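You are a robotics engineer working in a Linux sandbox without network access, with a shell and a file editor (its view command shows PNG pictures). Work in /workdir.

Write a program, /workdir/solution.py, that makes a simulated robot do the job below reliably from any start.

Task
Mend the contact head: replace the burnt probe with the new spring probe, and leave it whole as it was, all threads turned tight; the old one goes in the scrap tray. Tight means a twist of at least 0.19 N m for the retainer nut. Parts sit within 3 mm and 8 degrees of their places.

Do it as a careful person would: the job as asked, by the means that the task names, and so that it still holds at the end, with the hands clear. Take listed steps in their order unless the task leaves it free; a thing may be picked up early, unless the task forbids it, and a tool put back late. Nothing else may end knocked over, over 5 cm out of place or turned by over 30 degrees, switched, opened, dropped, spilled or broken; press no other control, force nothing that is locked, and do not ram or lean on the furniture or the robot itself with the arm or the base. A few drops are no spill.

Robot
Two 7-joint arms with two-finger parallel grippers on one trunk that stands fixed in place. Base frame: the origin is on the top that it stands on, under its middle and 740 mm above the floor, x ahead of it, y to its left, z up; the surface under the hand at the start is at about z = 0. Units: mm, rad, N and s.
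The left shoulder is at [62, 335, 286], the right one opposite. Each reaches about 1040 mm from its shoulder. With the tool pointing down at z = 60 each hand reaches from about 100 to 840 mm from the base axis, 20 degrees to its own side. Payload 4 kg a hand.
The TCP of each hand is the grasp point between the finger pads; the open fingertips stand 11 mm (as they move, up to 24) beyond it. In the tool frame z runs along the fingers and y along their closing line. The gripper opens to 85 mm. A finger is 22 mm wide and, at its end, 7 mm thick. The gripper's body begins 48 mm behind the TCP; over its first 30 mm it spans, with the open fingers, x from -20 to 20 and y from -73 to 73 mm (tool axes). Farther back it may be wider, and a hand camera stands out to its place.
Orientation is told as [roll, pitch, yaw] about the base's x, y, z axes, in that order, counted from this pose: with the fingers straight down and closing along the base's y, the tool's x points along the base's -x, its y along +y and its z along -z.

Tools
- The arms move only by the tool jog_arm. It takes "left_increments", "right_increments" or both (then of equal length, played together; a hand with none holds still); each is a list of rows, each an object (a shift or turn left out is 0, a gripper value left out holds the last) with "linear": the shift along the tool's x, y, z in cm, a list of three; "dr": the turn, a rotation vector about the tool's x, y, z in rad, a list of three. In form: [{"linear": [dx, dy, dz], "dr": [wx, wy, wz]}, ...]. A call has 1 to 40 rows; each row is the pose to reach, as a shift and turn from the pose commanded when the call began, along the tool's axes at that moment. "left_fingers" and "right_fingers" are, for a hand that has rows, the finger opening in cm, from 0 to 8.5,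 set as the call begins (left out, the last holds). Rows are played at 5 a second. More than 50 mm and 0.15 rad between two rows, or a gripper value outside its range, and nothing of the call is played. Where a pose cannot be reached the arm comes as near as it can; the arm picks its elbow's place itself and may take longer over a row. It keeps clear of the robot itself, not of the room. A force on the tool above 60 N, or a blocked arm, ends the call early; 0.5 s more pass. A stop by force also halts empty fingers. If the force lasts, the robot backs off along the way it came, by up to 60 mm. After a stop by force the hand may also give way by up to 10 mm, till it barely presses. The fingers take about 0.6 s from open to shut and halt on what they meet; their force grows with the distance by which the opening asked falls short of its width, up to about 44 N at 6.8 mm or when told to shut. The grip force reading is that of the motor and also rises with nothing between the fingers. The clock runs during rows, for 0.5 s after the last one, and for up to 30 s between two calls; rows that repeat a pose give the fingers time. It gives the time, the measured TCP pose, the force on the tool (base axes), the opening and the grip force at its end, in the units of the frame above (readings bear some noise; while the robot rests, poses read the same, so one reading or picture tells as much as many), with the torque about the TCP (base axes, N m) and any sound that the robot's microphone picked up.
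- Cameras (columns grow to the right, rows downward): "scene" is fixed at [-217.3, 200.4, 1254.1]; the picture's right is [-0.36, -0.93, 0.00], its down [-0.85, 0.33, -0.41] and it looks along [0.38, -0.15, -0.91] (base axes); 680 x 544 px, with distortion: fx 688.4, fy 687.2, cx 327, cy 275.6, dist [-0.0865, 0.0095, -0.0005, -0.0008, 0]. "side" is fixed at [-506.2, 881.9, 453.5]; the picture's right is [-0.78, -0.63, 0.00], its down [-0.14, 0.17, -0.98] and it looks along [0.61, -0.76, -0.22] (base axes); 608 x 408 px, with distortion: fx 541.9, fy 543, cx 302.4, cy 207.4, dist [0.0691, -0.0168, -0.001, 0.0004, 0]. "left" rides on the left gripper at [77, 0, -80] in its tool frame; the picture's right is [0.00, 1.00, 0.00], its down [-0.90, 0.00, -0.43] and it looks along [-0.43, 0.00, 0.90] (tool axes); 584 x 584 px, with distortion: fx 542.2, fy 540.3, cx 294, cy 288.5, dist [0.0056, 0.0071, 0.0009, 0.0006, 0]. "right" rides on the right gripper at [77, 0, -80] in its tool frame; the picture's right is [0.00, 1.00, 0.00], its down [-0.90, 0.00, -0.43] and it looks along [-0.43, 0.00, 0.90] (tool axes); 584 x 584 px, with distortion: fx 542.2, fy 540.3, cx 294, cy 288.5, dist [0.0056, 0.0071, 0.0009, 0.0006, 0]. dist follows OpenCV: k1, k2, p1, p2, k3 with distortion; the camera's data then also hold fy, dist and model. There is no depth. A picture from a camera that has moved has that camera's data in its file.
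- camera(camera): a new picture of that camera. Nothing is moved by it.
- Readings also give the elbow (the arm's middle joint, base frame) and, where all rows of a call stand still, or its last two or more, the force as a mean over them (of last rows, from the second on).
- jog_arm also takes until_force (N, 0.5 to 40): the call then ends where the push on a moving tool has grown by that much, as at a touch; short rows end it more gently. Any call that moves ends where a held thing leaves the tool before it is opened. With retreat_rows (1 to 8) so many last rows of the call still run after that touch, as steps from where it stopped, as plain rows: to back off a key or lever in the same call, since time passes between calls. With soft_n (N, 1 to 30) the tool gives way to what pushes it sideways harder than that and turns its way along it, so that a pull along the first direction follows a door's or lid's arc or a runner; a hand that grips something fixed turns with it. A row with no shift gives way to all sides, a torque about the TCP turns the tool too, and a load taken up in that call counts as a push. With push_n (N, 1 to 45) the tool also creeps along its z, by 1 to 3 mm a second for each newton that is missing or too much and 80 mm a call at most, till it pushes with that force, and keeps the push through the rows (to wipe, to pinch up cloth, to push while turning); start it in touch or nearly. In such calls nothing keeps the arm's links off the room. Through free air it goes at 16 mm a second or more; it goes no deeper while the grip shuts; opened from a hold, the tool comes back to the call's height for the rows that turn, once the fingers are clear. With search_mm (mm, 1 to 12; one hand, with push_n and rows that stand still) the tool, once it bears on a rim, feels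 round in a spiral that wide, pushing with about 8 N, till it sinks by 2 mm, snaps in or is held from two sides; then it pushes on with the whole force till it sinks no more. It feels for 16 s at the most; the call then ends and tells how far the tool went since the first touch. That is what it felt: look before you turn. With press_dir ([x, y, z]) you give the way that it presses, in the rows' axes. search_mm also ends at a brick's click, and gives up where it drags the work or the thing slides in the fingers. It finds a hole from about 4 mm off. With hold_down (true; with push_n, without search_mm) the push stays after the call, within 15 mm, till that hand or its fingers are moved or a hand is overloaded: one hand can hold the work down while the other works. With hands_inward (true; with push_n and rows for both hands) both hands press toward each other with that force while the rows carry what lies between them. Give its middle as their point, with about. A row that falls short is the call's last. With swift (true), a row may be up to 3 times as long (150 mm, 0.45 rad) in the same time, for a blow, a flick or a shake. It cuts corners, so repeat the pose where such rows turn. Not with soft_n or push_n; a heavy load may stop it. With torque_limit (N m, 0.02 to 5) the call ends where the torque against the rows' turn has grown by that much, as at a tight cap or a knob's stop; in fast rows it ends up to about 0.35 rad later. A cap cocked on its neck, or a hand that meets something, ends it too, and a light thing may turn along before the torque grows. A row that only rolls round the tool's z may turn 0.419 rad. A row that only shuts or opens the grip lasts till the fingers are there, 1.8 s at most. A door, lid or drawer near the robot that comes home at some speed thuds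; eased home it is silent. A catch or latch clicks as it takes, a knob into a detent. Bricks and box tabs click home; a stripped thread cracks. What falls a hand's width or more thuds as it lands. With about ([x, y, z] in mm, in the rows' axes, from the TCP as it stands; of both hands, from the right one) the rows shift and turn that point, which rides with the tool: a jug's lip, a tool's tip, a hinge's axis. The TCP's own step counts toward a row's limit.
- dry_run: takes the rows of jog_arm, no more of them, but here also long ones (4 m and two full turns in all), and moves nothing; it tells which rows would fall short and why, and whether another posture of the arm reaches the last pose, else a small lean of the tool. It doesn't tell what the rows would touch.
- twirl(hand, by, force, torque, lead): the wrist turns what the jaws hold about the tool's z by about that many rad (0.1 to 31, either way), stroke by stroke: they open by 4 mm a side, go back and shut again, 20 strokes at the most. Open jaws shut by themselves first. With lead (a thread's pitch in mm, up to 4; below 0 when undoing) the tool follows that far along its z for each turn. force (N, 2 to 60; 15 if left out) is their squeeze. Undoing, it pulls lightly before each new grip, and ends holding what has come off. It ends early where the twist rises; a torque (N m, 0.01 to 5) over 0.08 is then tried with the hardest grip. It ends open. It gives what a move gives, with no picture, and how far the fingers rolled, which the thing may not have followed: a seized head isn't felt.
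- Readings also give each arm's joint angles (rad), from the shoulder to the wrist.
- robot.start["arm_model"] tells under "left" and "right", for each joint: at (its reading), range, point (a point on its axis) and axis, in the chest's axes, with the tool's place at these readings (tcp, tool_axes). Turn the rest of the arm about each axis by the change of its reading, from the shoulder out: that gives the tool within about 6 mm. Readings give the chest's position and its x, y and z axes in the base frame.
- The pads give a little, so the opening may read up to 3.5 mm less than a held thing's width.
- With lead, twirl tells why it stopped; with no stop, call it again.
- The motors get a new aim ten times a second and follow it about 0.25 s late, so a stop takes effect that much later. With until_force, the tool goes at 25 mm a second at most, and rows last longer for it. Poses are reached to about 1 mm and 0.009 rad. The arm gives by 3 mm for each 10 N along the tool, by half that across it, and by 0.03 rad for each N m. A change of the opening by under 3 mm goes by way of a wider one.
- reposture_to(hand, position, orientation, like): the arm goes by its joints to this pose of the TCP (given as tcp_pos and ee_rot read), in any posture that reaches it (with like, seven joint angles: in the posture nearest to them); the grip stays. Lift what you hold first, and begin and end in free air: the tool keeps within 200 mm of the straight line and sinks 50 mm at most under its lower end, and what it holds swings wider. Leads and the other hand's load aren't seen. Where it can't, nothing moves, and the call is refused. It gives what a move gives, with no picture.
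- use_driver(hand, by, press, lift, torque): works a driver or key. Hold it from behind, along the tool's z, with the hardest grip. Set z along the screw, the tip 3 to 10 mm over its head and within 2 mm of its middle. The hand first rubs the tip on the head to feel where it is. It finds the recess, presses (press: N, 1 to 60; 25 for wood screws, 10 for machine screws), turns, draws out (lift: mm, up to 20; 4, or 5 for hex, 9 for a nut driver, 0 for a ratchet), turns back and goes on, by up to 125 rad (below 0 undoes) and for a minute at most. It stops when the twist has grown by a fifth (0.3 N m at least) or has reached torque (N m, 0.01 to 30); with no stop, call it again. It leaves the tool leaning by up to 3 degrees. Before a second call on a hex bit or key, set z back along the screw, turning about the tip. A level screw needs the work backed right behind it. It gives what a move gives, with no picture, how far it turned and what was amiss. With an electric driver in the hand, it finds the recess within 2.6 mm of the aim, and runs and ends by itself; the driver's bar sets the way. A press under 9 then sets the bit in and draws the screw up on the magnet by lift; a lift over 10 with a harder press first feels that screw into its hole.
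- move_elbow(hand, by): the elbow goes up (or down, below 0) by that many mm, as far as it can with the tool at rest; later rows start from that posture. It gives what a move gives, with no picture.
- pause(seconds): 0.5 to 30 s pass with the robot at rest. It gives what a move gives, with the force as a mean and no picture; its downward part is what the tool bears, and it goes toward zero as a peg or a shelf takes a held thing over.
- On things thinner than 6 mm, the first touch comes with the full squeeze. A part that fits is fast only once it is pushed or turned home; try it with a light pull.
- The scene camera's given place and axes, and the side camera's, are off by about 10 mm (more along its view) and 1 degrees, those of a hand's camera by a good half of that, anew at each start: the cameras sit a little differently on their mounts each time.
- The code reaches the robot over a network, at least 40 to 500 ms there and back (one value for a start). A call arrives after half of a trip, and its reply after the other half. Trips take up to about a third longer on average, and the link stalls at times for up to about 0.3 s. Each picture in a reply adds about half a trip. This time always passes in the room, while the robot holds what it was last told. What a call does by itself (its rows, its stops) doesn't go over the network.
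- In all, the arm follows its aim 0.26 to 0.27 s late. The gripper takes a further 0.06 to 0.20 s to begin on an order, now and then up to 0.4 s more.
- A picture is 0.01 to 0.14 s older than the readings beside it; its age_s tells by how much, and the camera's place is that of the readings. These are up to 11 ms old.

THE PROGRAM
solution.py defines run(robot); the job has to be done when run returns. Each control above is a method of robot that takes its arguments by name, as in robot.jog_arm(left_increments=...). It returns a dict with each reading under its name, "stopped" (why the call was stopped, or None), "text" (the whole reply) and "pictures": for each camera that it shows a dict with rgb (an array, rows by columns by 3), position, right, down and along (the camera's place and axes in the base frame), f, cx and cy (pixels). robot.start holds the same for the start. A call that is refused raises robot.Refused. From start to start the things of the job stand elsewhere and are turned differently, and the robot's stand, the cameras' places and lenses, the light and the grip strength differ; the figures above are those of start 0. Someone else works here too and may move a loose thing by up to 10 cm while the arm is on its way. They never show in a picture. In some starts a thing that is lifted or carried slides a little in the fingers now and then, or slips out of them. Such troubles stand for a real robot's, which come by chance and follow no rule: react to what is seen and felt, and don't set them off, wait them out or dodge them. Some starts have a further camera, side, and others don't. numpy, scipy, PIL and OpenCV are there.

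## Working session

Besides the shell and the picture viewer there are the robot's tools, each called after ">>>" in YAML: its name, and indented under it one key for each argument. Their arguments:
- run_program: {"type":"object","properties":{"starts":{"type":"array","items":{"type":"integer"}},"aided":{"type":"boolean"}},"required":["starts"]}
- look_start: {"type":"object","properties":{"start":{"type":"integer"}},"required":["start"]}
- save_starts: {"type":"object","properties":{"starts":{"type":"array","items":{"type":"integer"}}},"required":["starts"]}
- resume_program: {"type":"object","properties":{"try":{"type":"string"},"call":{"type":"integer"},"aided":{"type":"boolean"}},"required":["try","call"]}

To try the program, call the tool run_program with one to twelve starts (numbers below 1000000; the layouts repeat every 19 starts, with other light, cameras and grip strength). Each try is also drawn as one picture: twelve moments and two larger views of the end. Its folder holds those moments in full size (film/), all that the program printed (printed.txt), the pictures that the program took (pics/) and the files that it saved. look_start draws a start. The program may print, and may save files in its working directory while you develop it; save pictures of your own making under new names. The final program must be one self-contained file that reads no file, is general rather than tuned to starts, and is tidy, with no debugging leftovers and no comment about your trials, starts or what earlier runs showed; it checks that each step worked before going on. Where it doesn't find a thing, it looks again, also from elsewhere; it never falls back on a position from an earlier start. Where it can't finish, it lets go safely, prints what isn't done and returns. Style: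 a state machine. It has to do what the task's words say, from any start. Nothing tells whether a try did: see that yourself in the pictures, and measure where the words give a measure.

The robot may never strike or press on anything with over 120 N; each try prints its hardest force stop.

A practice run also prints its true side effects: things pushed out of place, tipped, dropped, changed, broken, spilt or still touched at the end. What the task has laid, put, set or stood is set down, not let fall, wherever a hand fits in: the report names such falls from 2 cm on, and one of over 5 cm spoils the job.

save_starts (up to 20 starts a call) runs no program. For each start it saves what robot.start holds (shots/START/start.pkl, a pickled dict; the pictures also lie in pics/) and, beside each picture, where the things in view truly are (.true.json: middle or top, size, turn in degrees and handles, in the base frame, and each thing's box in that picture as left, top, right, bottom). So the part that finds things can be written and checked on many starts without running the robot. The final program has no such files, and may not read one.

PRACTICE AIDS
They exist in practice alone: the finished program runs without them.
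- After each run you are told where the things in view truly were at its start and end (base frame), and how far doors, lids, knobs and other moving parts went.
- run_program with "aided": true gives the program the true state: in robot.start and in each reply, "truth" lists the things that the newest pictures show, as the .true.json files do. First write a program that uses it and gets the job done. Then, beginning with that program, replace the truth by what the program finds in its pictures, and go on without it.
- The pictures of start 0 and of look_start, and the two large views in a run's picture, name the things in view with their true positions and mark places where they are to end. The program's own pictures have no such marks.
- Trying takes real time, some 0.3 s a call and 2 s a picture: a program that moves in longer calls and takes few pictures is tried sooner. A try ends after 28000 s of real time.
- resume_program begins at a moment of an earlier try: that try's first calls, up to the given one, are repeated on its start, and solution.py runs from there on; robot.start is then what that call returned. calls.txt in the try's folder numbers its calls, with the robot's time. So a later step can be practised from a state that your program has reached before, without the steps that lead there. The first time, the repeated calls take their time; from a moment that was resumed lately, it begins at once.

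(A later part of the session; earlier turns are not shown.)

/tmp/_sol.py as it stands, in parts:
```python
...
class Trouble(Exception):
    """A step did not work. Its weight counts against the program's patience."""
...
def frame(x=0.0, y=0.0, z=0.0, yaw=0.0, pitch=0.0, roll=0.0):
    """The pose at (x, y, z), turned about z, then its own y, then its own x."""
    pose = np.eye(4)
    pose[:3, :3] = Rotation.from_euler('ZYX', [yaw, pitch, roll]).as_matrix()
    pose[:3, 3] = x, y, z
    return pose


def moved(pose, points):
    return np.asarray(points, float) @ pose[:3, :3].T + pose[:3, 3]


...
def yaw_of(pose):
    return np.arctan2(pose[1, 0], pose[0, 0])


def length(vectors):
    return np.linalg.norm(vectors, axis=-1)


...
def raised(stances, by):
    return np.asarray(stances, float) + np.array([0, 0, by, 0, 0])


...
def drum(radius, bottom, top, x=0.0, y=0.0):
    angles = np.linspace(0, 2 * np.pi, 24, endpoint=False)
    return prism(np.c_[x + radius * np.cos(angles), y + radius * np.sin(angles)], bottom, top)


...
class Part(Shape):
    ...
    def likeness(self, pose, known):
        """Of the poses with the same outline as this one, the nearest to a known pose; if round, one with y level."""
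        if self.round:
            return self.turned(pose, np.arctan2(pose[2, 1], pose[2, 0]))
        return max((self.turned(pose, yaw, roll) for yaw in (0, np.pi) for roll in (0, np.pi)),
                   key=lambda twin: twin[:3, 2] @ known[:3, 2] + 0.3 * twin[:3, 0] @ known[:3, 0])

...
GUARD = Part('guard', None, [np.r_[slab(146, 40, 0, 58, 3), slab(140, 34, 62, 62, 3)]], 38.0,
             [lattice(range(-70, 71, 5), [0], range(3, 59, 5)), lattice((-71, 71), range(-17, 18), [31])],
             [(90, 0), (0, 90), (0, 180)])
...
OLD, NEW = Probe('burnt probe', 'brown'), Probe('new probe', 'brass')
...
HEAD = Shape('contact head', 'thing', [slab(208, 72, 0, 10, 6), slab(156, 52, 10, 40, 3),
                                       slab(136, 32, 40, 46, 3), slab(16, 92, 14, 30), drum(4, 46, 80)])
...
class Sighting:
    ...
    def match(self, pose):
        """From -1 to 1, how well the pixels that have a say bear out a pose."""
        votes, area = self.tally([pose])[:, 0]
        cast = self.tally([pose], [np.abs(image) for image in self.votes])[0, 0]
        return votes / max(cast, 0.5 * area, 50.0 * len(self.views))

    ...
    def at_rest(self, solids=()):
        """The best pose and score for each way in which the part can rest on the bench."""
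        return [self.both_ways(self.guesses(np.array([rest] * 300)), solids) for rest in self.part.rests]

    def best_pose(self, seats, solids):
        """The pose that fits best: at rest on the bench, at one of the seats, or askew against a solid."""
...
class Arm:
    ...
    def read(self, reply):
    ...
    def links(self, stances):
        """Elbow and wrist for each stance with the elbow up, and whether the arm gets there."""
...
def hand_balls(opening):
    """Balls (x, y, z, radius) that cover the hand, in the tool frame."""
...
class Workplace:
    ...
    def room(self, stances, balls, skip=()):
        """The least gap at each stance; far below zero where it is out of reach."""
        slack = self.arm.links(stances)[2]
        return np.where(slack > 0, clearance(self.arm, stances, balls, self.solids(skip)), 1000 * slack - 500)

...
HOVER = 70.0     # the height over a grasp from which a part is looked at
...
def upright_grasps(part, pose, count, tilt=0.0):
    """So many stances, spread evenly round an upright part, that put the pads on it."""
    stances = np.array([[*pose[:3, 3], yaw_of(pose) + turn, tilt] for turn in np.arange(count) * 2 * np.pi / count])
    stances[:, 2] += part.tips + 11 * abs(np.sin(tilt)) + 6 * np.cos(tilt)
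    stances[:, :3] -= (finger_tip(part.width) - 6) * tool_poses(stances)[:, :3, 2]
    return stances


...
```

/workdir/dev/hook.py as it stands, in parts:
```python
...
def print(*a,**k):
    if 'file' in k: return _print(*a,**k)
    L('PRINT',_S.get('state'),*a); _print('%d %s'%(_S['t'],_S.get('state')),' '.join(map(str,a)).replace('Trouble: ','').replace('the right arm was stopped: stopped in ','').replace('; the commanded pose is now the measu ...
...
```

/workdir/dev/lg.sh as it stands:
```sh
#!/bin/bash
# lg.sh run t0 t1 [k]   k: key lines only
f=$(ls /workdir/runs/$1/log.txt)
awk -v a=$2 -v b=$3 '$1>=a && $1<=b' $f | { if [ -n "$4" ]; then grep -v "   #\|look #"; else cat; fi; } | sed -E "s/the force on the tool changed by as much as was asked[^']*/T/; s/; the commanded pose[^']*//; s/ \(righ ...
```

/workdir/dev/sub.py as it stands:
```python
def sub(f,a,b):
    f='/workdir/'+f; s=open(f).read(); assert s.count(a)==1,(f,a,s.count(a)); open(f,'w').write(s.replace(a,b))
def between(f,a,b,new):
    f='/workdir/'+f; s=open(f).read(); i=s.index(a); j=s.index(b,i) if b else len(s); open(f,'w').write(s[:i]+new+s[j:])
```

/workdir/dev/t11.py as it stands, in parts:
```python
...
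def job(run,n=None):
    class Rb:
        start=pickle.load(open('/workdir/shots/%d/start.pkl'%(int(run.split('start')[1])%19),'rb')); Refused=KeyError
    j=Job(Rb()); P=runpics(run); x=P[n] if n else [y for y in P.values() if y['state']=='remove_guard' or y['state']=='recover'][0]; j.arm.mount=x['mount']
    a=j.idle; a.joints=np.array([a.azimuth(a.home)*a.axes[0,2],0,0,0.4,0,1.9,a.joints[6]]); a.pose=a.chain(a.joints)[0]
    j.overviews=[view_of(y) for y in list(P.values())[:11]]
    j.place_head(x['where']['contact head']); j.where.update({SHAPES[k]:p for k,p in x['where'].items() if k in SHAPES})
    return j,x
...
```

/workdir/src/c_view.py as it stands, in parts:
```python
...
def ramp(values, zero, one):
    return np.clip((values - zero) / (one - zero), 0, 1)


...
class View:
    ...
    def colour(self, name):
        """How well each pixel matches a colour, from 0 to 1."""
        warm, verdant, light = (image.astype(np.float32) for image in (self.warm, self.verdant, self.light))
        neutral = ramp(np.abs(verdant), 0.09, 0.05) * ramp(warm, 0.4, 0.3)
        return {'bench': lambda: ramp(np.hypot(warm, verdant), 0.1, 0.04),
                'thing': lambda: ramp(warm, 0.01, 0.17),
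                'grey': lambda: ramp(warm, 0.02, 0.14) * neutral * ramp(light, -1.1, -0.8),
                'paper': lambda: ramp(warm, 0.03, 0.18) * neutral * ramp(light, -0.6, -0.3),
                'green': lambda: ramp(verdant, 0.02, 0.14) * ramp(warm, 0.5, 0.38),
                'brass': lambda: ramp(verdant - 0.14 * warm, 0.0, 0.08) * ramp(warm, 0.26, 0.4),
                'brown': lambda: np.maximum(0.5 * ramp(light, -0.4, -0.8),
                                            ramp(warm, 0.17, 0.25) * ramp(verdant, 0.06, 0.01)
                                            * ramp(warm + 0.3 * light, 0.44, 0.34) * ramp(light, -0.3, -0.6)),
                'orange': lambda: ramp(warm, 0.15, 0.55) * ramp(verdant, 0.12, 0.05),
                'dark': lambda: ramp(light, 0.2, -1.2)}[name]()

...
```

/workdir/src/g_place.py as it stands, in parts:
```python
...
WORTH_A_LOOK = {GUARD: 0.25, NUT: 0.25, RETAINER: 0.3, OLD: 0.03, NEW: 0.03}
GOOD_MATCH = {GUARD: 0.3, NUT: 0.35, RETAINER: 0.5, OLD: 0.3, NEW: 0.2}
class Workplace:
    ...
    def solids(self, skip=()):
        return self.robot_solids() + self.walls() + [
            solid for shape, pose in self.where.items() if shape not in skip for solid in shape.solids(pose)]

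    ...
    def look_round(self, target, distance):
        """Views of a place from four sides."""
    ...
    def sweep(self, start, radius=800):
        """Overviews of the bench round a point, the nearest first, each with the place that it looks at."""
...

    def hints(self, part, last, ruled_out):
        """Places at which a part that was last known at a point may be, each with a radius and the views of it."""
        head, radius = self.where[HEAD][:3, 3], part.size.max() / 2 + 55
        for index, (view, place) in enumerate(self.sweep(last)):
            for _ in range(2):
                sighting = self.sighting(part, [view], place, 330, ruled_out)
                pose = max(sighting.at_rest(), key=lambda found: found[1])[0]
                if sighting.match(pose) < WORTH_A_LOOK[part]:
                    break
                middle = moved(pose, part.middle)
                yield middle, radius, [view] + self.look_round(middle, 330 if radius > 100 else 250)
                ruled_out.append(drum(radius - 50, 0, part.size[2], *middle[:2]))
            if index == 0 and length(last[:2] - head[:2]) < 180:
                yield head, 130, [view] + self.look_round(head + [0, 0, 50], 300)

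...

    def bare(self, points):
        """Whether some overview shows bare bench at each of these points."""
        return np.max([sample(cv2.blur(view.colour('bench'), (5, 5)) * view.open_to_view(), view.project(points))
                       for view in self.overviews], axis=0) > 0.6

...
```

```bash
cd /workdir; for s in 85 87 91 94; do echo == $s; grep -n "PRINT" runs/018_start$s/log.txt | cut -c1-140; done; dev/lg.sh 018_start85 700 790 | cut -c1-170 | tail -32
```

```text
== 85
119: 423.8 PRINT scrap_burnt_probe Trouble: dropped on purpose.
249: 745.9 PRINT fit_new_probe Trouble: there is no clear way for the hand.
341: 975.0 PRINT fit_retainer Trouble: dropped on purpose.
416:1306.5 PRINT fit_guard Trouble: dropped on purpose.
== 87
136: 508.7 PRINT fit_new_probe Trouble: dropped on purpose.
244: 808.8 PRINT fit_retainer Trouble: the fingers did not close on the retainer.
278: 885.9 PRINT fit_retainer Trouble: dropped on purpose.
== 91
154: 515.2 PRINT fit_retainer Trouble: dropped on purpose.
214: 659.2 PRINT fit_retainer Trouble: the fingers did not close on the retainer.
324:1076.2 PRINT fit_guard Trouble: dropped on purpose.
424:1307.9 PRINT recover Trouble: there is no clear way for the hand.
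437:1321.5 PRINT recover Trouble: there is no clear way for the hand.
450:1335.0 PRINT recover Trouble: there is no clear way for the hand.
463:1351.1 PRINT recover Trouble: there is no clear way for the hand.
476:1366.3 PRINT recover Trouble: there is no clear way for the hand.
489:1380.7 PRINT recover Trouble: there is no clear way for the hand.
502:1395.0 PRINT recover Trouble: there is no clear way for the hand.
515:1409.5 PRINT recover Trouble: there is no clear way for the hand.
528:1423.7 PRINT recover Trouble: there is no clear way for the hand.
541:1438.2 PRINT recover Trouble: there is no clear way for the hand.
554:1453.0 PRINT recover Trouble: there is no clear way for the hand.
567:1467.7 PRINT recover Trouble: there is no clear way for the hand.
580:1482.0 PRINT recover Trouble: there is no clear way for the hand.
593:1496.3 PRINT recover Trouble: there is no clear way for the hand.
606:1511.3 PRINT recover Trouble: there is no clear way for the hand.
619:1525.8 PRINT recover Trouble: there is no clear way for the hand.
632:1540.4 PRINT recover Trouble: there is no clear way for the hand.
636:1552.6 PRINT give_up Not done: fit guard, withdraw
== 94
78: 345.2 PRINT remove_nut Trouble: dropped on purpose.
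172: 564.2 PRINT fit_retainer Trouble: dropped on purpose.
231: 712.3 PRINT fit_retainer Trouble: the fingers met something over the retainer.
348:1157.7 PRINT fit_guard Trouble: dropped on purpose.
 738.0 #268 {n: 1, fingers: 3.4} [715.5, 7.7, 46.7] [0.52 0.2 ] w 34.3 q [ 1.14 -0.03 0.04] 
 741.1 #270 {n: 7} [714.8, 6.9, 118.1] [0.52 0.2 ] w 34.3 q [ 1.06 -0.03 0.04] 
 742.1 look #272 [714.7 6.9 117.9 0.52 0.2 ]
 742.1 confirm burnt probe ok ([718.5, 9.2, 27.0], -158, 0) share 0.74 TRUE ([719.0, 10.0, 27.0], 122.0, 0, [4.0, 50.0])
 742.1 STATE scrap_burnt_probe (share 0.74)
 744.8 #273 {n: 8, fingers: 8.5} [694.7, -5.6, 335.5] [0.47 0.44] w 85.0 q [ 0.69 -0.03 -0.01] 
 745.9 look #275 [694.7 -5.5 335.1 0.47 0.44]
 745.9 spot scrap tray True [720.21 9.66 0. -0.17] score 0.98 share 1.00 TRUE ([720.0, 10.0, 15.0], 0.0, 0, [0.0, 30.0])
 745.9 STATE fit_new_probe (share 1.00)
 745.9 PRINT fit_new_probe Trouble: there is no clear way for the hand.
 745.9 STATE recover (share 1.00)
 748.6 #277 {n: 1, fingers: 8.5} [694.7, -5.6, 335.1] [0.47 0.44] w 85.0 q [ 0.69 -0.03 -0.01] 
 753.3 #279 {n: 15, fingers: 8.5} [232.5, -123.1, 335.1] [1.98 0.44] w 85.0 q [-0.15 -0.31 1.81] 
 754.4 look #281 [ 232.7 -123.1 335.1 1.98 0.44]
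 754.4 match new probe 1 ([454.9, -150.4, 23.0], -97, 0) 0.0
 761.5 #282 reposture_to {} [200.6, -26.3, 336.1] [1.15 0.44] w 85.0 q [-0.24 -0.04 0.05] 
 762.3 #283 {n: 1, fingers: 8.5} [200.6, -26.4, 336.0] [1.15 0.44] w 85.0 q [-0.24 -0.04 0.05] 
 763.3 look #285 [200.6 -26.4 336. 1.15 0.44]
 763.3 match new probe 1 ([218.6, -93.0, 23.0], -16, 0) 0.08
 769.0 #286 {n: 19, fingers: 8.5} [247.8, -140.4, 161.4] [-0.97 -0.15] w 85.0 q [ 0.13 0.07 -1.4 ] 
 770.1 look #288 [ 247.8 -140.5 161.3 -0.97 -0.15]
 773.4 #289 {n: 12, fingers: 8.5} [271.8, -76.4, 160.6] [ 0.33 -0.15] w 85.0 q [ 0.35 -0.12 -0.48] 
 774.5 look #291 [271.9 -76.4 160.7 0.33 -0.15]
 778.0 #292 {n: 13, fingers: 8.5} [217.2, -36.8, 161.2] [ 1.63 -0.15] w 85.0 q [ 0.38 -0.42 0.25] 
 779.0 look #294 [217.3 -36.8 161.4 1.63 -0.15]
 782.5 #295 {n: 13, fingers: 8.5} [163.3, -79.1, 161.6] [ 2.93 -0.15] w 85.0 q [ 0.21 -0.75 1.2 ] 
 783.4 #296 move_elbow {by: 200} [163.3, -79.2, 161.6] [ 2.93 -0.15] w 85.0 q [ 0.21 -0.75 1.2 ] [OOR: row 1]
 784.5 look #298 [163.3 -79.2 161.6 2.93 -0.15]
 784.5 match new probe 5 ([219.5, -91.9, 23.0], -154, 0) 0.34
 784.5 LOCATE new probe ok ([219.5, -91.9, 23.0], -154, 0) TRUE ([219.0, -92.0, 23.0], 57.0, 0, [0.0, 46.0])
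 784.5 TUMBLE new probe
 784.5 pinches (341, array([[221.84, -86.18, 30.95, 1.18, -0.67]]), np.float64(34.0))
```

```bash
cd /workdir; dev/lg.sh 018_start85 420 850 k | cut -c1-170; echo; dev/lg.sh 018_start87 780 860 | grep -v "look #" | cut -c1-190
```

```text
 422.9 DROP burnt probe at [582.1 -3.3 121.9]
 423.8 PRINT scrap_burnt_probe Trouble: dropped on purpose.
 423.8 STATE recover (share 1.00)
 431.3 match burnt probe 1 ([637.7, -13.3, 6.0], -131, 90) 0.9
 451.6 match burnt probe 5 ([637.1, -14.2, 6.0], -130, 90) 0.89
 451.6 LOCATE burnt probe ok ([637.1, -14.2, 6.0], 21, 90) TRUE ([636.0, -15.0, 6.0], 141.0, 90, [-2.0, 15.0])
 451.6 TUMBLE burnt probe
 451.6 pinches (0, [], 0)
 451.6 TUMBLED False ([637.1, -14.2, 6.0], 21, 90)
 451.6 NUDGE burnt probe
 491.4 NUDGED True
 497.4 match burnt probe 1 ([646.0, 8.5, 6.0], 41, 90) 0.95
 517.5 match burnt probe 5 ([634.6, -1.6, 6.0], -139, 90) 0.9
 517.5 LOCATE burnt probe ok ([634.6, -1.6, 6.0], 12, 90) TRUE ([633.0, -3.0, 6.0], -47.0, 90, [-1.0, 13.0])
 517.5 TUMBLE burnt probe
 517.5 pinches (12, array([[627.04, -8.2 , 26.26, 0.72, 0.02]]), np.float64(22.0))
 571.0 TUMBLED True ([577.8, -244.1, 6.0], -139, 90)
 576.1 match burnt probe 1 ([577.3, -244.3, 6.0], -140, 90) 0.65
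 597.3 match burnt probe 5 ([576.8, -245.3, 6.0], -139, 90) 0.74
 597.3 LOCATE burnt probe ok ([576.8, -245.3, 6.0], 12, 90) TRUE ([577.0, -245.0, 6.0], -49.0, 90, [-2.0, 13.0])
 597.3 TUMBLE burnt probe
 597.3 pinches (309, array([[ 569.65, -251.52, 27.31, -2.43, -0.71]]), np.float64(34.0))
 660.4 TUMBLED True ([668.2, -208.5, 23.0], -94, 0)
 667.7 match burnt probe 1 ([668.2, -208.3, 23.0], 116, 0) 0.51
 689.5 match burnt probe 5 ([668.4, -208.3, 23.0], 71, 0) 0.61
 689.5 LOCATE burnt probe ok ([668.4, -208.3, 23.0], 71, 0) TRUE ([668.0, -209.0, 23.0], 103.0, 0, [0.0, 46.0])
 689.5 STATE scrap_burnt_probe (share 0.61)
 705.0 spot scrap tray True [720.21 9.69 0. -0.16] score 0.98 share 1.00 TRUE ([720.0, 10.0, 15.0], 0.0, 0, [0.0, 30.0])
 709.7 confirm burnt probe ok ([668.8, -208.7, 23.0], 81, 0) share 0.82 TRUE ([668.0, -209.0, 23.0], 103.0, 0, [0.0, 46.0])
 742.1 confirm burnt probe ok ([718.5, 9.2, 27.0], -158, 0) share 0.74 TRUE ([719.0, 10.0, 27.0], 122.0, 0, [4.0, 50.0])
 742.1 STATE scrap_burnt_probe (share 0.74)
 745.9 spot scrap tray True [720.21 9.66 0. -0.17] score 0.98 share 1.00 TRUE ([720.0, 10.0, 15.0], 0.0, 0, [0.0, 30.0])
 745.9 STATE fit_new_probe (share 1.00)
 745.9 PRINT fit_new_probe Trouble: there is no clear way for the hand.
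 745.9 STATE recover (share 1.00)
 754.4 match new probe 1 ([454.9, -150.4, 23.0], -97, 0) 0.0
 763.3 match new probe 1 ([218.6, -93.0, 23.0], -16, 0) 0.08
 784.5 match new probe 5 ([219.5, -91.9, 23.0], -154, 0) 0.34
 784.5 LOCATE new probe ok ([219.5, -91.9, 23.0], -154, 0) TRUE ([219.0, -92.0, 23.0], 57.0, 0, [0.0, 46.0])
 784.5 TUMBLE new probe
 784.5 pinches (341, array([[221.84, -86.18, 30.95, 1.18, -0.67]]), np.float64(34.0))
 835.6 TUMBLED True ([414.9, -208.2, 23.0], 113, 0)
 842.4 match new probe 1 ([379.6, -400.5, 23.0], 44, 0) 0.0
 846.0 match new probe 1 ([340.2, -468.6, 23.0], -97, 0) 0.0

 782.3 #257 {n: 15, fingers: 8.5} [243.6, -21.0, 153.2] [ 0. -0.] w 85.4 q [ 0.33 0.27 -0.89] 
 783.5 brass [0.88 0.87 0.88 0.87]
 783.5 STATE fit_retainer (share 0.70)
 789.0 #260 {n: 21, fingers: 4.6} [22.1, 142.9, 95.9] [ 2.36 -0. ] w 46.4 q [ 0.67 -0.36 0.44] 
 790.2 confirm retainer ok ([23.1, 142.4, 5.0], 135, 0) share 1.00 TRUE ([23.0, 142.0, 5.0], -45.0, 0, [0.0, 10.0])
 792.0 #263 {n: 3} [22.2, 142.9, 96.0] [ 2.36 -0. ] w 46.4 q [ 0.67 -0.36 0.44] 
 794.6 #265 {n: 3} [23.9, 142.7, 96.0] [ 2.36 -0. ] w 46.4 q [ 0.67 -0.36 0.45] 
 797.1 #267 {n: 3} [23.3, 141.9, 94.9] [ 2.36 -0. ] w 46.4 q [ 0.67 -0.36 0.44] 
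 802.5 #269 {n: 17, uf: 6} [23.5, 141.5, 25.5] [ 2.36 -0. ] w 46.4 q [ 0.79 -0.31 0.39] 
 805.0 #271 {n: 3} [22.7, 142.2, 25.2] [ 2.36 -0. ] w 46.4 q [ 0.79 -0.31 0.39] 
 807.5 #273 {n: 1, fingers: 0.0} [22.7, 142.3, 25.3] [ 2.36 -0. ] w 0.1 q [ 0.79 -0.31 0.39] 
 808.8 PRINT fit_retainer Trouble: the fingers did not close on the retainer.
 808.8 STATE recover (share 1.00)
 811.3 #276 {n: 1, fingers: 0.81} [22.7, 142.3, 25.3] [ 2.36 -0. ] w 8.2 q [ 0.79 -0.31 0.39] 
 814.6 #278 {n: 7} [23.1, 141.8, 219.6] [ 2.36 -0. ] w 8.2 q [ 0.51 -0.44 0.51] 
 817.3 #279 {n: 9, fingers: 8.5} [27.3, 104.5, 336.2] [1.65 0.44] w 85.1 q [ 0.02 -0.42 0.01] 
 818.4 match retainer 1 ([59.2, 186.4, 5.0], -50, 0) 0.97
 824.2 #282 {n: 19, fingers: 8.5} [148.2, 150.2, 213.1] [-0.38 -0.15] w 85.1 q [ 0.49 -0.02 -1.6 ] 
 829.9 #285 {n: 16, fingers: 8.5} [49.6, 149.8, 271.5] [1.28 0.44] w 85.1 q [ 0.2 -0.3 -0.71] 
 834.5 #288 {n: 10, fingers: 8.5} [83.1, 157.6, 270.5] [2.22 0.44] w 85.1 q [ 0.44 -0.96 0.7 ] 
 836.3 #289 move_elbow {by: 200} [83.1, 157.3, 270.6] [2.22 0.44] w 85.1 q [ 0.33 -0.57 0.95] [OOR: row 1]
 841.3 #292 {n: 13, fingers: 8.5} [-29.4, 151.3, 213.4] [-2.76 -0.15] w 85.1 q [ 0.58 -0.64 1.3 ] 
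 843.3 #293 move_elbow {by: 200} [-29.3, 151.3, 213.5] [-2.76 -0.15] w 85.1 q [ 0.5 -0.12 1.55] [OOR: row 1]
 844.5 match retainer 5 ([59.4, 186.3, 5.0], 130, 0) 0.97
 844.5 LOCATE retainer ok ([59.4, 186.3, 5.0], 130, 0) TRUE ([60.0, 186.0, 5.0], -50.0, 0, [0.0, 10.0])
 844.5 STATE fit_retainer (share 0.97)
```

```bash
cd /workdir; dev/lg.sh 018_start91 515 700 k | cut -c1-190;  dev/lg.sh 018_start91 645 660 | cut -c1-190; echo; dev/lg.sh 018_start94 564 760 k | cut -c1-190; dev/lg.sh 018_start94 700 713 | cut -c1-190
```

```text
 515.2 PRINT fit_retainer Trouble: dropped on purpose.
 515.2 STATE recover (share 1.00)
 524.3 match retainer 1 ([602.8, -87.1, 5.0], -25, 0) 0.97
 546.9 match retainer 5 ([603.0, -87.5, 5.0], -25, 0) 0.97
 546.9 LOCATE retainer ok ([603.0, -87.5, 5.0], -25, 0) TRUE ([603.0, -88.0, 5.0], -25.0, 0, [0.0, 10.0])
 546.9 TUMBLE retainer
 546.9 pinches (1, array([[ 663.84, -115.32, 27.8 , 2.71, 0.27]]), np.float64(46.0))
 598.6 TUMBLED True ([398.3, -172.3, 5.0], -70, 0)
 605.2 match retainer 1 ([398.3, -172.2, 5.0], -70, 0) 0.98
 631.3 match retainer 5 ([398.5, -172.7, 5.0], 110, 0) 0.99
 631.3 LOCATE retainer ok ([398.5, -172.7, 5.0], -70, 0) TRUE ([399.0, -172.0, 5.0], -70.0, 0, [0.0, 10.0])
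 631.3 STATE fit_retainer (share 0.99)
 648.0 confirm retainer ok ([398.6, -172.6, 5.0], -70, 0) share 1.00 TRUE ([399.0, -172.0, 5.0], -70.0, 0, [0.0, 10.0])
 659.2 PRINT fit_retainer Trouble: the fingers did not close on the retainer.
 659.2 STATE recover (share 1.00)
 670.8 match retainer 1 ([308.1, -161.1, 5.0], 108, 0) 0.98
 692.5 match retainer 5 ([307.9, -160.7, 5.0], -71, 0) 0.99
 692.5 LOCATE retainer ok ([307.9, -160.7, 5.0], -71, 0) TRUE ([308.0, -161.0, 5.0], -71.0, 0, [0.0, 10.0])
 692.5 TUMBLE retainer
 692.5 pinches (371, array([[ 290.53, -109.82, 26.89, 1.9 , -0.08]]), np.float64(46.0))
 646.9 #235 {n: 30, fingers: 4.6} [398.7, -173.3, 95.7] [-1.22 0.01] w 45.9 q [ 0.48 0.29 -1.44] 
 648.0 look #237 [ 398.7 -173.2 95.8 -1.22 0.01]
 648.0 confirm retainer ok ([398.6, -172.6, 5.0], -70, 0) share 1.00 TRUE ([399.0, -172.0, 5.0], -70.0, 0, [0.0, 10.0])
 649.8 #238 {n: 3} [398.6, -173.3, 95.8] [-1.22 0.01] w 45.9 q [ 0.48 0.29 -1.44] 
 655.0 #240 {n: 17, uf: 6} [399.1, -172.8, 25.4] [-1.22 0.01] w 45.9 q [ 0.64 0.21 -1.37] 
 658.0 #242 {n: 1, fingers: 0.0} [399.2, -172.8, 25.6] [-1.22 0.01] w 0.1 q [ 0.64 0.21 -1.37] 
 659.2 PRINT fit_retainer Trouble: the fingers did not close on the retainer.
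 659.2 STATE recover (share 1.00)

 564.2 PRINT fit_retainer Trouble: dropped on purpose.
 564.2 STATE recover (share 0.97)
 572.9 match retainer 1 ([671.6, -200.6, 5.0], 7, 0) 0.97
 595.3 match retainer 5 ([672.0, -200.8, 5.0], 7, 0) 0.97
 595.3 LOCATE retainer ok ([672.0, -200.8, 5.0], 7, 0) TRUE ([672.0, -200.0, 5.0], 7.0, 0, [0.0, 10.0])
 595.3 TUMBLE retainer
 595.3 pinches (114, array([[ 721.08, -194.5 , 25.83, 0.13, 0.01]]), np.float64(46.0))
 647.5 TUMBLED True ([379.6, -138.3, 5.0], 8, 0)
 653.0 match retainer 1 ([379.4, -138.1, 5.0], -172, 0) 0.96
 677.4 match retainer 5 ([379.7, -138.1, 5.0], -173, 0) 0.98
 677.4 LOCATE retainer ok ([379.7, -138.1, 5.0], 7, 0) TRUE ([380.0, -138.0, 5.0], 7.0, 0, [0.0, 10.0])
 677.4 STATE fit_retainer (share 0.98)
 693.7 confirm retainer ok ([379.9, -138.1, 5.0], 7, 0) share 0.97 TRUE ([380.0, -138.0, 5.0], 7.0, 0, [0.0, 10.0])
 712.3 PRINT fit_retainer Trouble: the fingers met something over the retainer.
 712.3 STATE recover (share 0.97)
 721.5 match retainer 1 ([308.7, -174.8, 5.0], -172, 0) 0.98
 744.9 match retainer 5 ([309.2, -174.4, 5.0], 8, 0) 0.98
 744.9 LOCATE retainer ok ([309.2, -174.4, 5.0], 8, 0) TRUE ([309.0, -174.0, 5.0], 8.0, 0, [0.0, 10.0])
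 744.9 TUMBLE retainer
 744.9 pinches (406, array([[ 340.37, -169.96, 27.29, 0.14, -0.1 ]]), np.float64(46.0))
 700.7 #256 {n: 3} [380.8, -138.0, 94.9] [0.13 0. ] w 46.5 q [ 0.47 -0.01 -0.42] 
 703.3 #258 {n: 3} [380.2, -138.9, 95.7] [0.13 0. ] w 46.5 q [ 0.47 -0.01 -0.42] 
 705.9 #260 {n: 3} [379.3, -138.1, 96.8] [0.13 0. ] w 46.5 q [ 0.47 -0.01 -0.42] 
 711.1 #262 {n: 17, uf: 6} [379.7, -138.4, 31.3] [ 0.13 -0. ] w 46.5 F [0.1, 0.4, 2.2] q [ 0.62 -0.01 -0.42] [stopped in row 16: T]
 712.3 PRINT fit_retainer Trouble: the fingers met something over the retainer.
 712.3 STATE recover (share 0.97)
```

```bash
cd /workdir; cat > /tmp/x.py <<'E'
import sys; sys.argv=['x','none']
exec(open('/workdir/dev/t11.py').read())
j,x=job('018_start85',275)
for k,p in j.where.items(): print(k.name,p[:3,3].round(),np.degrees(yaw_of(p)).round())
print(j.ends, j.arm.shoulder)
pose=j.where[NEW]; st=upright_grasps(NEW,pose,24)
print(j.arm.links(st)[2]); print(j.arm.links(raised(st,HOVER))[2])
print(j.room(np.linspace(st,raised(st,HOVER),4),hand_balls(NEW.opening),[NEW]).min(0))
E
python3 /tmp/x.py; dev/lg.sh 018_start85 60 130 k | head
```

```text
contact head [470. -10.   0.] -0.0
probe [418. -10.  32.] -0.0
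probe [444. -10.  32.] -0.0
probe [496. -10.  32.] -0.0
probe [522. -10.  32.] -0.0
retainer [ 721. -154.    0.] -45.0
nut [ 399. -136.    0.] -165.0
guard [ 542. -137.    0.] -0.0
leaflet [444. 117.   0.] -1.0
scrap tray [720.  10.   0.] -0.0
spares block [260. -10.   0.] -0.0
new probe [218. -94.   0.] -42.0
burnt probe [718.   9.   4.] -158.0
(np.float64(-569.3944069524241), np.float64(480.0)) [  59.97 -330.02  285.9 ]
[-0.04 -0.04 -0.04 -0.04 -0.04 -0.04 -0.04 -0.04 -0.04 -0.04 -0.04 -0.04 -0.04 -0.04 -0.04 -0.04 -0.04 -0.25 -0.51 -0.51 -0.25 -0.04 -0.04 -0.04]
[ 0.25  0.25  0.25  0.25  0.25  0.25  0.25  0.25  0.25  0.25  0.25  0.25  0.25  0.25  0.25  0.25  0.02 -0.25 -0.51 -0.51 -0.25  0.01  0.25  0.25]
[ -537.28  -537.28  -537.28  -537.28  -537.28  -537.28  -537.28  -537.28  -537.28  -537.28  -537.28  -537.28  -537.28  -537.28  -537.28  -537.28  -537.28  -745.58 -1007.38 -1014.    -752.21  -537.28
  -537.28  -537.28]
 60.4 calibrate 10 [470.04 -10.12 0. -0.12] share 0.95 [ 73.19 -2.44 -80.78] TRUE ([470.0, -10.0, 67.0], 0.0, 0, [62.0, 72.0])
 60.4 search [450.04 109.88 0. 0. ] 0.99
 60.4 STATE find_tray_and_spare (share 0.83)
 60.4 spot scrap tray True [720.44 9.28 0. -0.09] score 0.97 share 0.89 TRUE ([720.0, 10.0, 15.0], 0.0, 0, [0.0, 30.0])
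 60.4 spot spares block True [259.67 -9.67 0. -0.19] score 1.00 share 0.83 TRUE ([260.0, -10.0, 8.0], 0.0, 0, [0.0, 16.0])
 60.4 spot new probe True [218.34 -94.03 0. -41.55] score 0.78 share 1.00 TRUE ([219.0, -92.0, 23.0], 57.0, 0, [0.0, 46.0])
 60.4 STATE remove_guard (share 1.00)
 114.8 match guard 1 ([542.2, -137.8, 31.0], 0, 0) 1.0
 114.8 confirm guard ok ([542.3, -136.8, 31.0], 0, 0) share 1.00 TRUE ([542.0, -137.0, 31.0], 0.0, 0, [0.0, 62.0])
 114.8 STATE remove_nut (share 1.00)
```

```bash
cd /workdir; cp -r src /tmp/src_018; cat > /tmp/p.py <<'E'
exec(open('/workdir/dev/sub.py').read())
sub('src/c_view.py',"ramp(verdant - 0.14 * warm, 0.0, 0.08) * ramp(warm, 0.26, 0.4),","ramp(verdant - 0.14 * warm, 0.0, 0.07) * ramp(warm - verdant, 0.05, 0.13),")

# locate
between('src/g_place.py',"    def hints(self, part, last, ruled_out):","    def bare(self, points):",'''    def head_hint(self):
        """The head as a place at which a part may be, with a radius and the views of it."""
        head = self.where[HEAD][:3, 3]
        return head, 130, self.look_round(head + [0, 0, 50], 300)

    def hints(self, part, last):
        """The like for each place at which a part that was last known at a point seems to be."""
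        radius, ruled_out = part.size.max() / 2 + 55, []
        for index, (view, place) in enumerate(self.sweep(last)):
            for _ in range(2):
                sighting = self.sighting(part, [view], place, 330, ruled_out)
                pose = max(sighting.at_rest(), key=lambda found: found[1])[0]
                if sighting.match(pose) < WORTH_A_LOOK[part]:
                    break
                middle = moved(pose, part.middle)
                views = self.look_round(middle, 330 if radius > 100 else 250)
                if views:
                    yield middle, radius, [view] + views
                ruled_out.append(drum(radius - 50, 0, part.size[2], *middle[:2]))
            if index == 0 and length(last[:2] - self.where[HEAD][:2, 3]) < 180:
                centre, reach, views = self.head_hint()
                yield centre, reach, [view] + views

    def locate(self, part, seats, felt_on_head=False):
        """Find a part wherever and however it lies, which may be at one of the seats; gives the sighting."""
        last = self.where.pop(part)
        try:
            for centre, radius, views in [self.head_hint()] if felt_on_head else self.hints(part, moved(last, part.middle)):
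                sighting = self.sighting(part, views, centre, radius)
                pose = sighting.best_pose(seats, self.solids())
                if sighting.match(pose) > (0 if felt_on_head else GOOD_MATCH[part]):
                    last = part.likeness(pose, last if part is GUARD else frame(yaw=yaw_of(last)))
                    return sighting
            raise Trouble(f'the {part.name} is not to be seen', weight=8)
        finally:
            self.where[part] = last

''')
E
python3 /tmp/p.py; dev/lg.sh 018_start91 1070 1310 k | cut -c1-170 | head -30; cat runs/018_start91/printed.txt | tail -5
```

```text
1075.2 DROP guard at [478.6 -31.4 167.7]
1076.2 PRINT fit_guard Trouble: dropped on purpose.
1076.2 STATE recover (share 1.00)
1088.8 feel_top 124.7
1096.2 feel_top 136.20000000000002
1100.0 match guard 1 ([460.3, 165.0, 31.0], -63, 0) 0.0
1123.5 match guard 5 ([462.6, -2.2, 97.6], 173, 25) 0.26
1149.4 match guard 1 ([418.9, 177.2, 31.0], -63, 0) 0.0
1154.9 match guard 1 ([733.3, 18.0, 20.0], 175, 90) 0.14
1161.0 match guard 1 ([371.8, -483.0, 31.0], 153, 0) 0.0
1168.2 match guard 1 ([286.3, 186.0, 31.0], 15, 0) 0.0
1176.1 match guard 1 ([586.3, -476.6, 31.0], 153, 0) 0.0
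1184.2 match guard 1 ([141.9, -460.7, 31.0], 66, 0) 0.0
1193.3 match guard 1 ([728.7, 60.5, 31.0], 135, 0) 0.01
1202.3 match guard 1 ([-196.7, -21.8, 31.0], -63, 0) 0.0
1210.9 match guard 1 ([611.6, -421.4, 31.0], 180, 180) 0.18
1217.4 match guard 1 ([1046.5, -433.8, 31.0], -24, 0) 0.0
1223.3 match guard 1 ([821.2, -422.1, 31.0], 179, 180) 0.14
1223.3 NO WAY [-101.62 -176.41 321.02 2.35 0. ]
1234.9 match guard 1 ([165.3, -436.0, 31.0], -131, 0) 0.0
1250.6 match guard 1 ([41.9, -417.3, 20.0], 11, 90) 0.03
1259.4 match guard 1 ([791.3, -629.5, 31.0], -179, 0) 0.0
1272.0 match guard 1 ([-78.6, -420.7, 20.0], -176, 90) 0.28
1272.0 NO WAY [ -63.85 -455.68 287.19 -4.16 0.44]
1272.0 NO WAY [-105.18 -512.36 229.65 -1.91 -0.15]
1272.0 NO WAY [ -72.16 -515.92 229.65 -1.56 -0.15]
1272.0 NO WAY [ -70.94 -599.43 354.24 -1.56 -0.15]
1287.1 match guard 2 ([-78.7, -421.4, 20.0], -176, 90) 0.18
1287.1 match guard 1 ([12.3, -581.6, 31.0], -158, 0) 0.0
1302.2 match guard 1 ([372.0, -742.7, 31.0], 32, 0) 0.0
1511 recover there is no clear way for the hand.
1525 recover there is no clear way for the hand.
1540 recover there is no clear way for the hand.
1552 give_up Not done: fit guard, withdraw
end give_up 1552.6 564 tumbles 2 nudges 0 cpu 300
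```

```bash
cd /workdir; dev/lg.sh 018_start91 1096 1124 | grep "look #"; ns=$(dev/lg.sh 018_start91 1096 1124 | grep "look #" | sed -E 's/.*look #([0-9]+).*/\1/' | paste -sd,); python3 dev/t8.py guard 018_start91:$ns
```

```text
1100.0 look #389 [437.6 -28.9 337.8 0.66 0.44]
1107.6 look #392 [497.5 -84.1 235. -1.29 -0.15]
1112.5 look #395 [548.5 -3.7 234.5 0.01 -0.15]
1117.5 look #398 [484.8 67.2 234.6 1.31 -0.15]
1123.5 look #402 [399.1 24.9 235.1 2.61 -0.15]
018_start91:389,392,395,398,402 [463.4  -2.8  97. ] 173.0 25.0 match 0.26 [465.0, 3.0, 102.0] 0.0 31 [60.0, 144.0]
```

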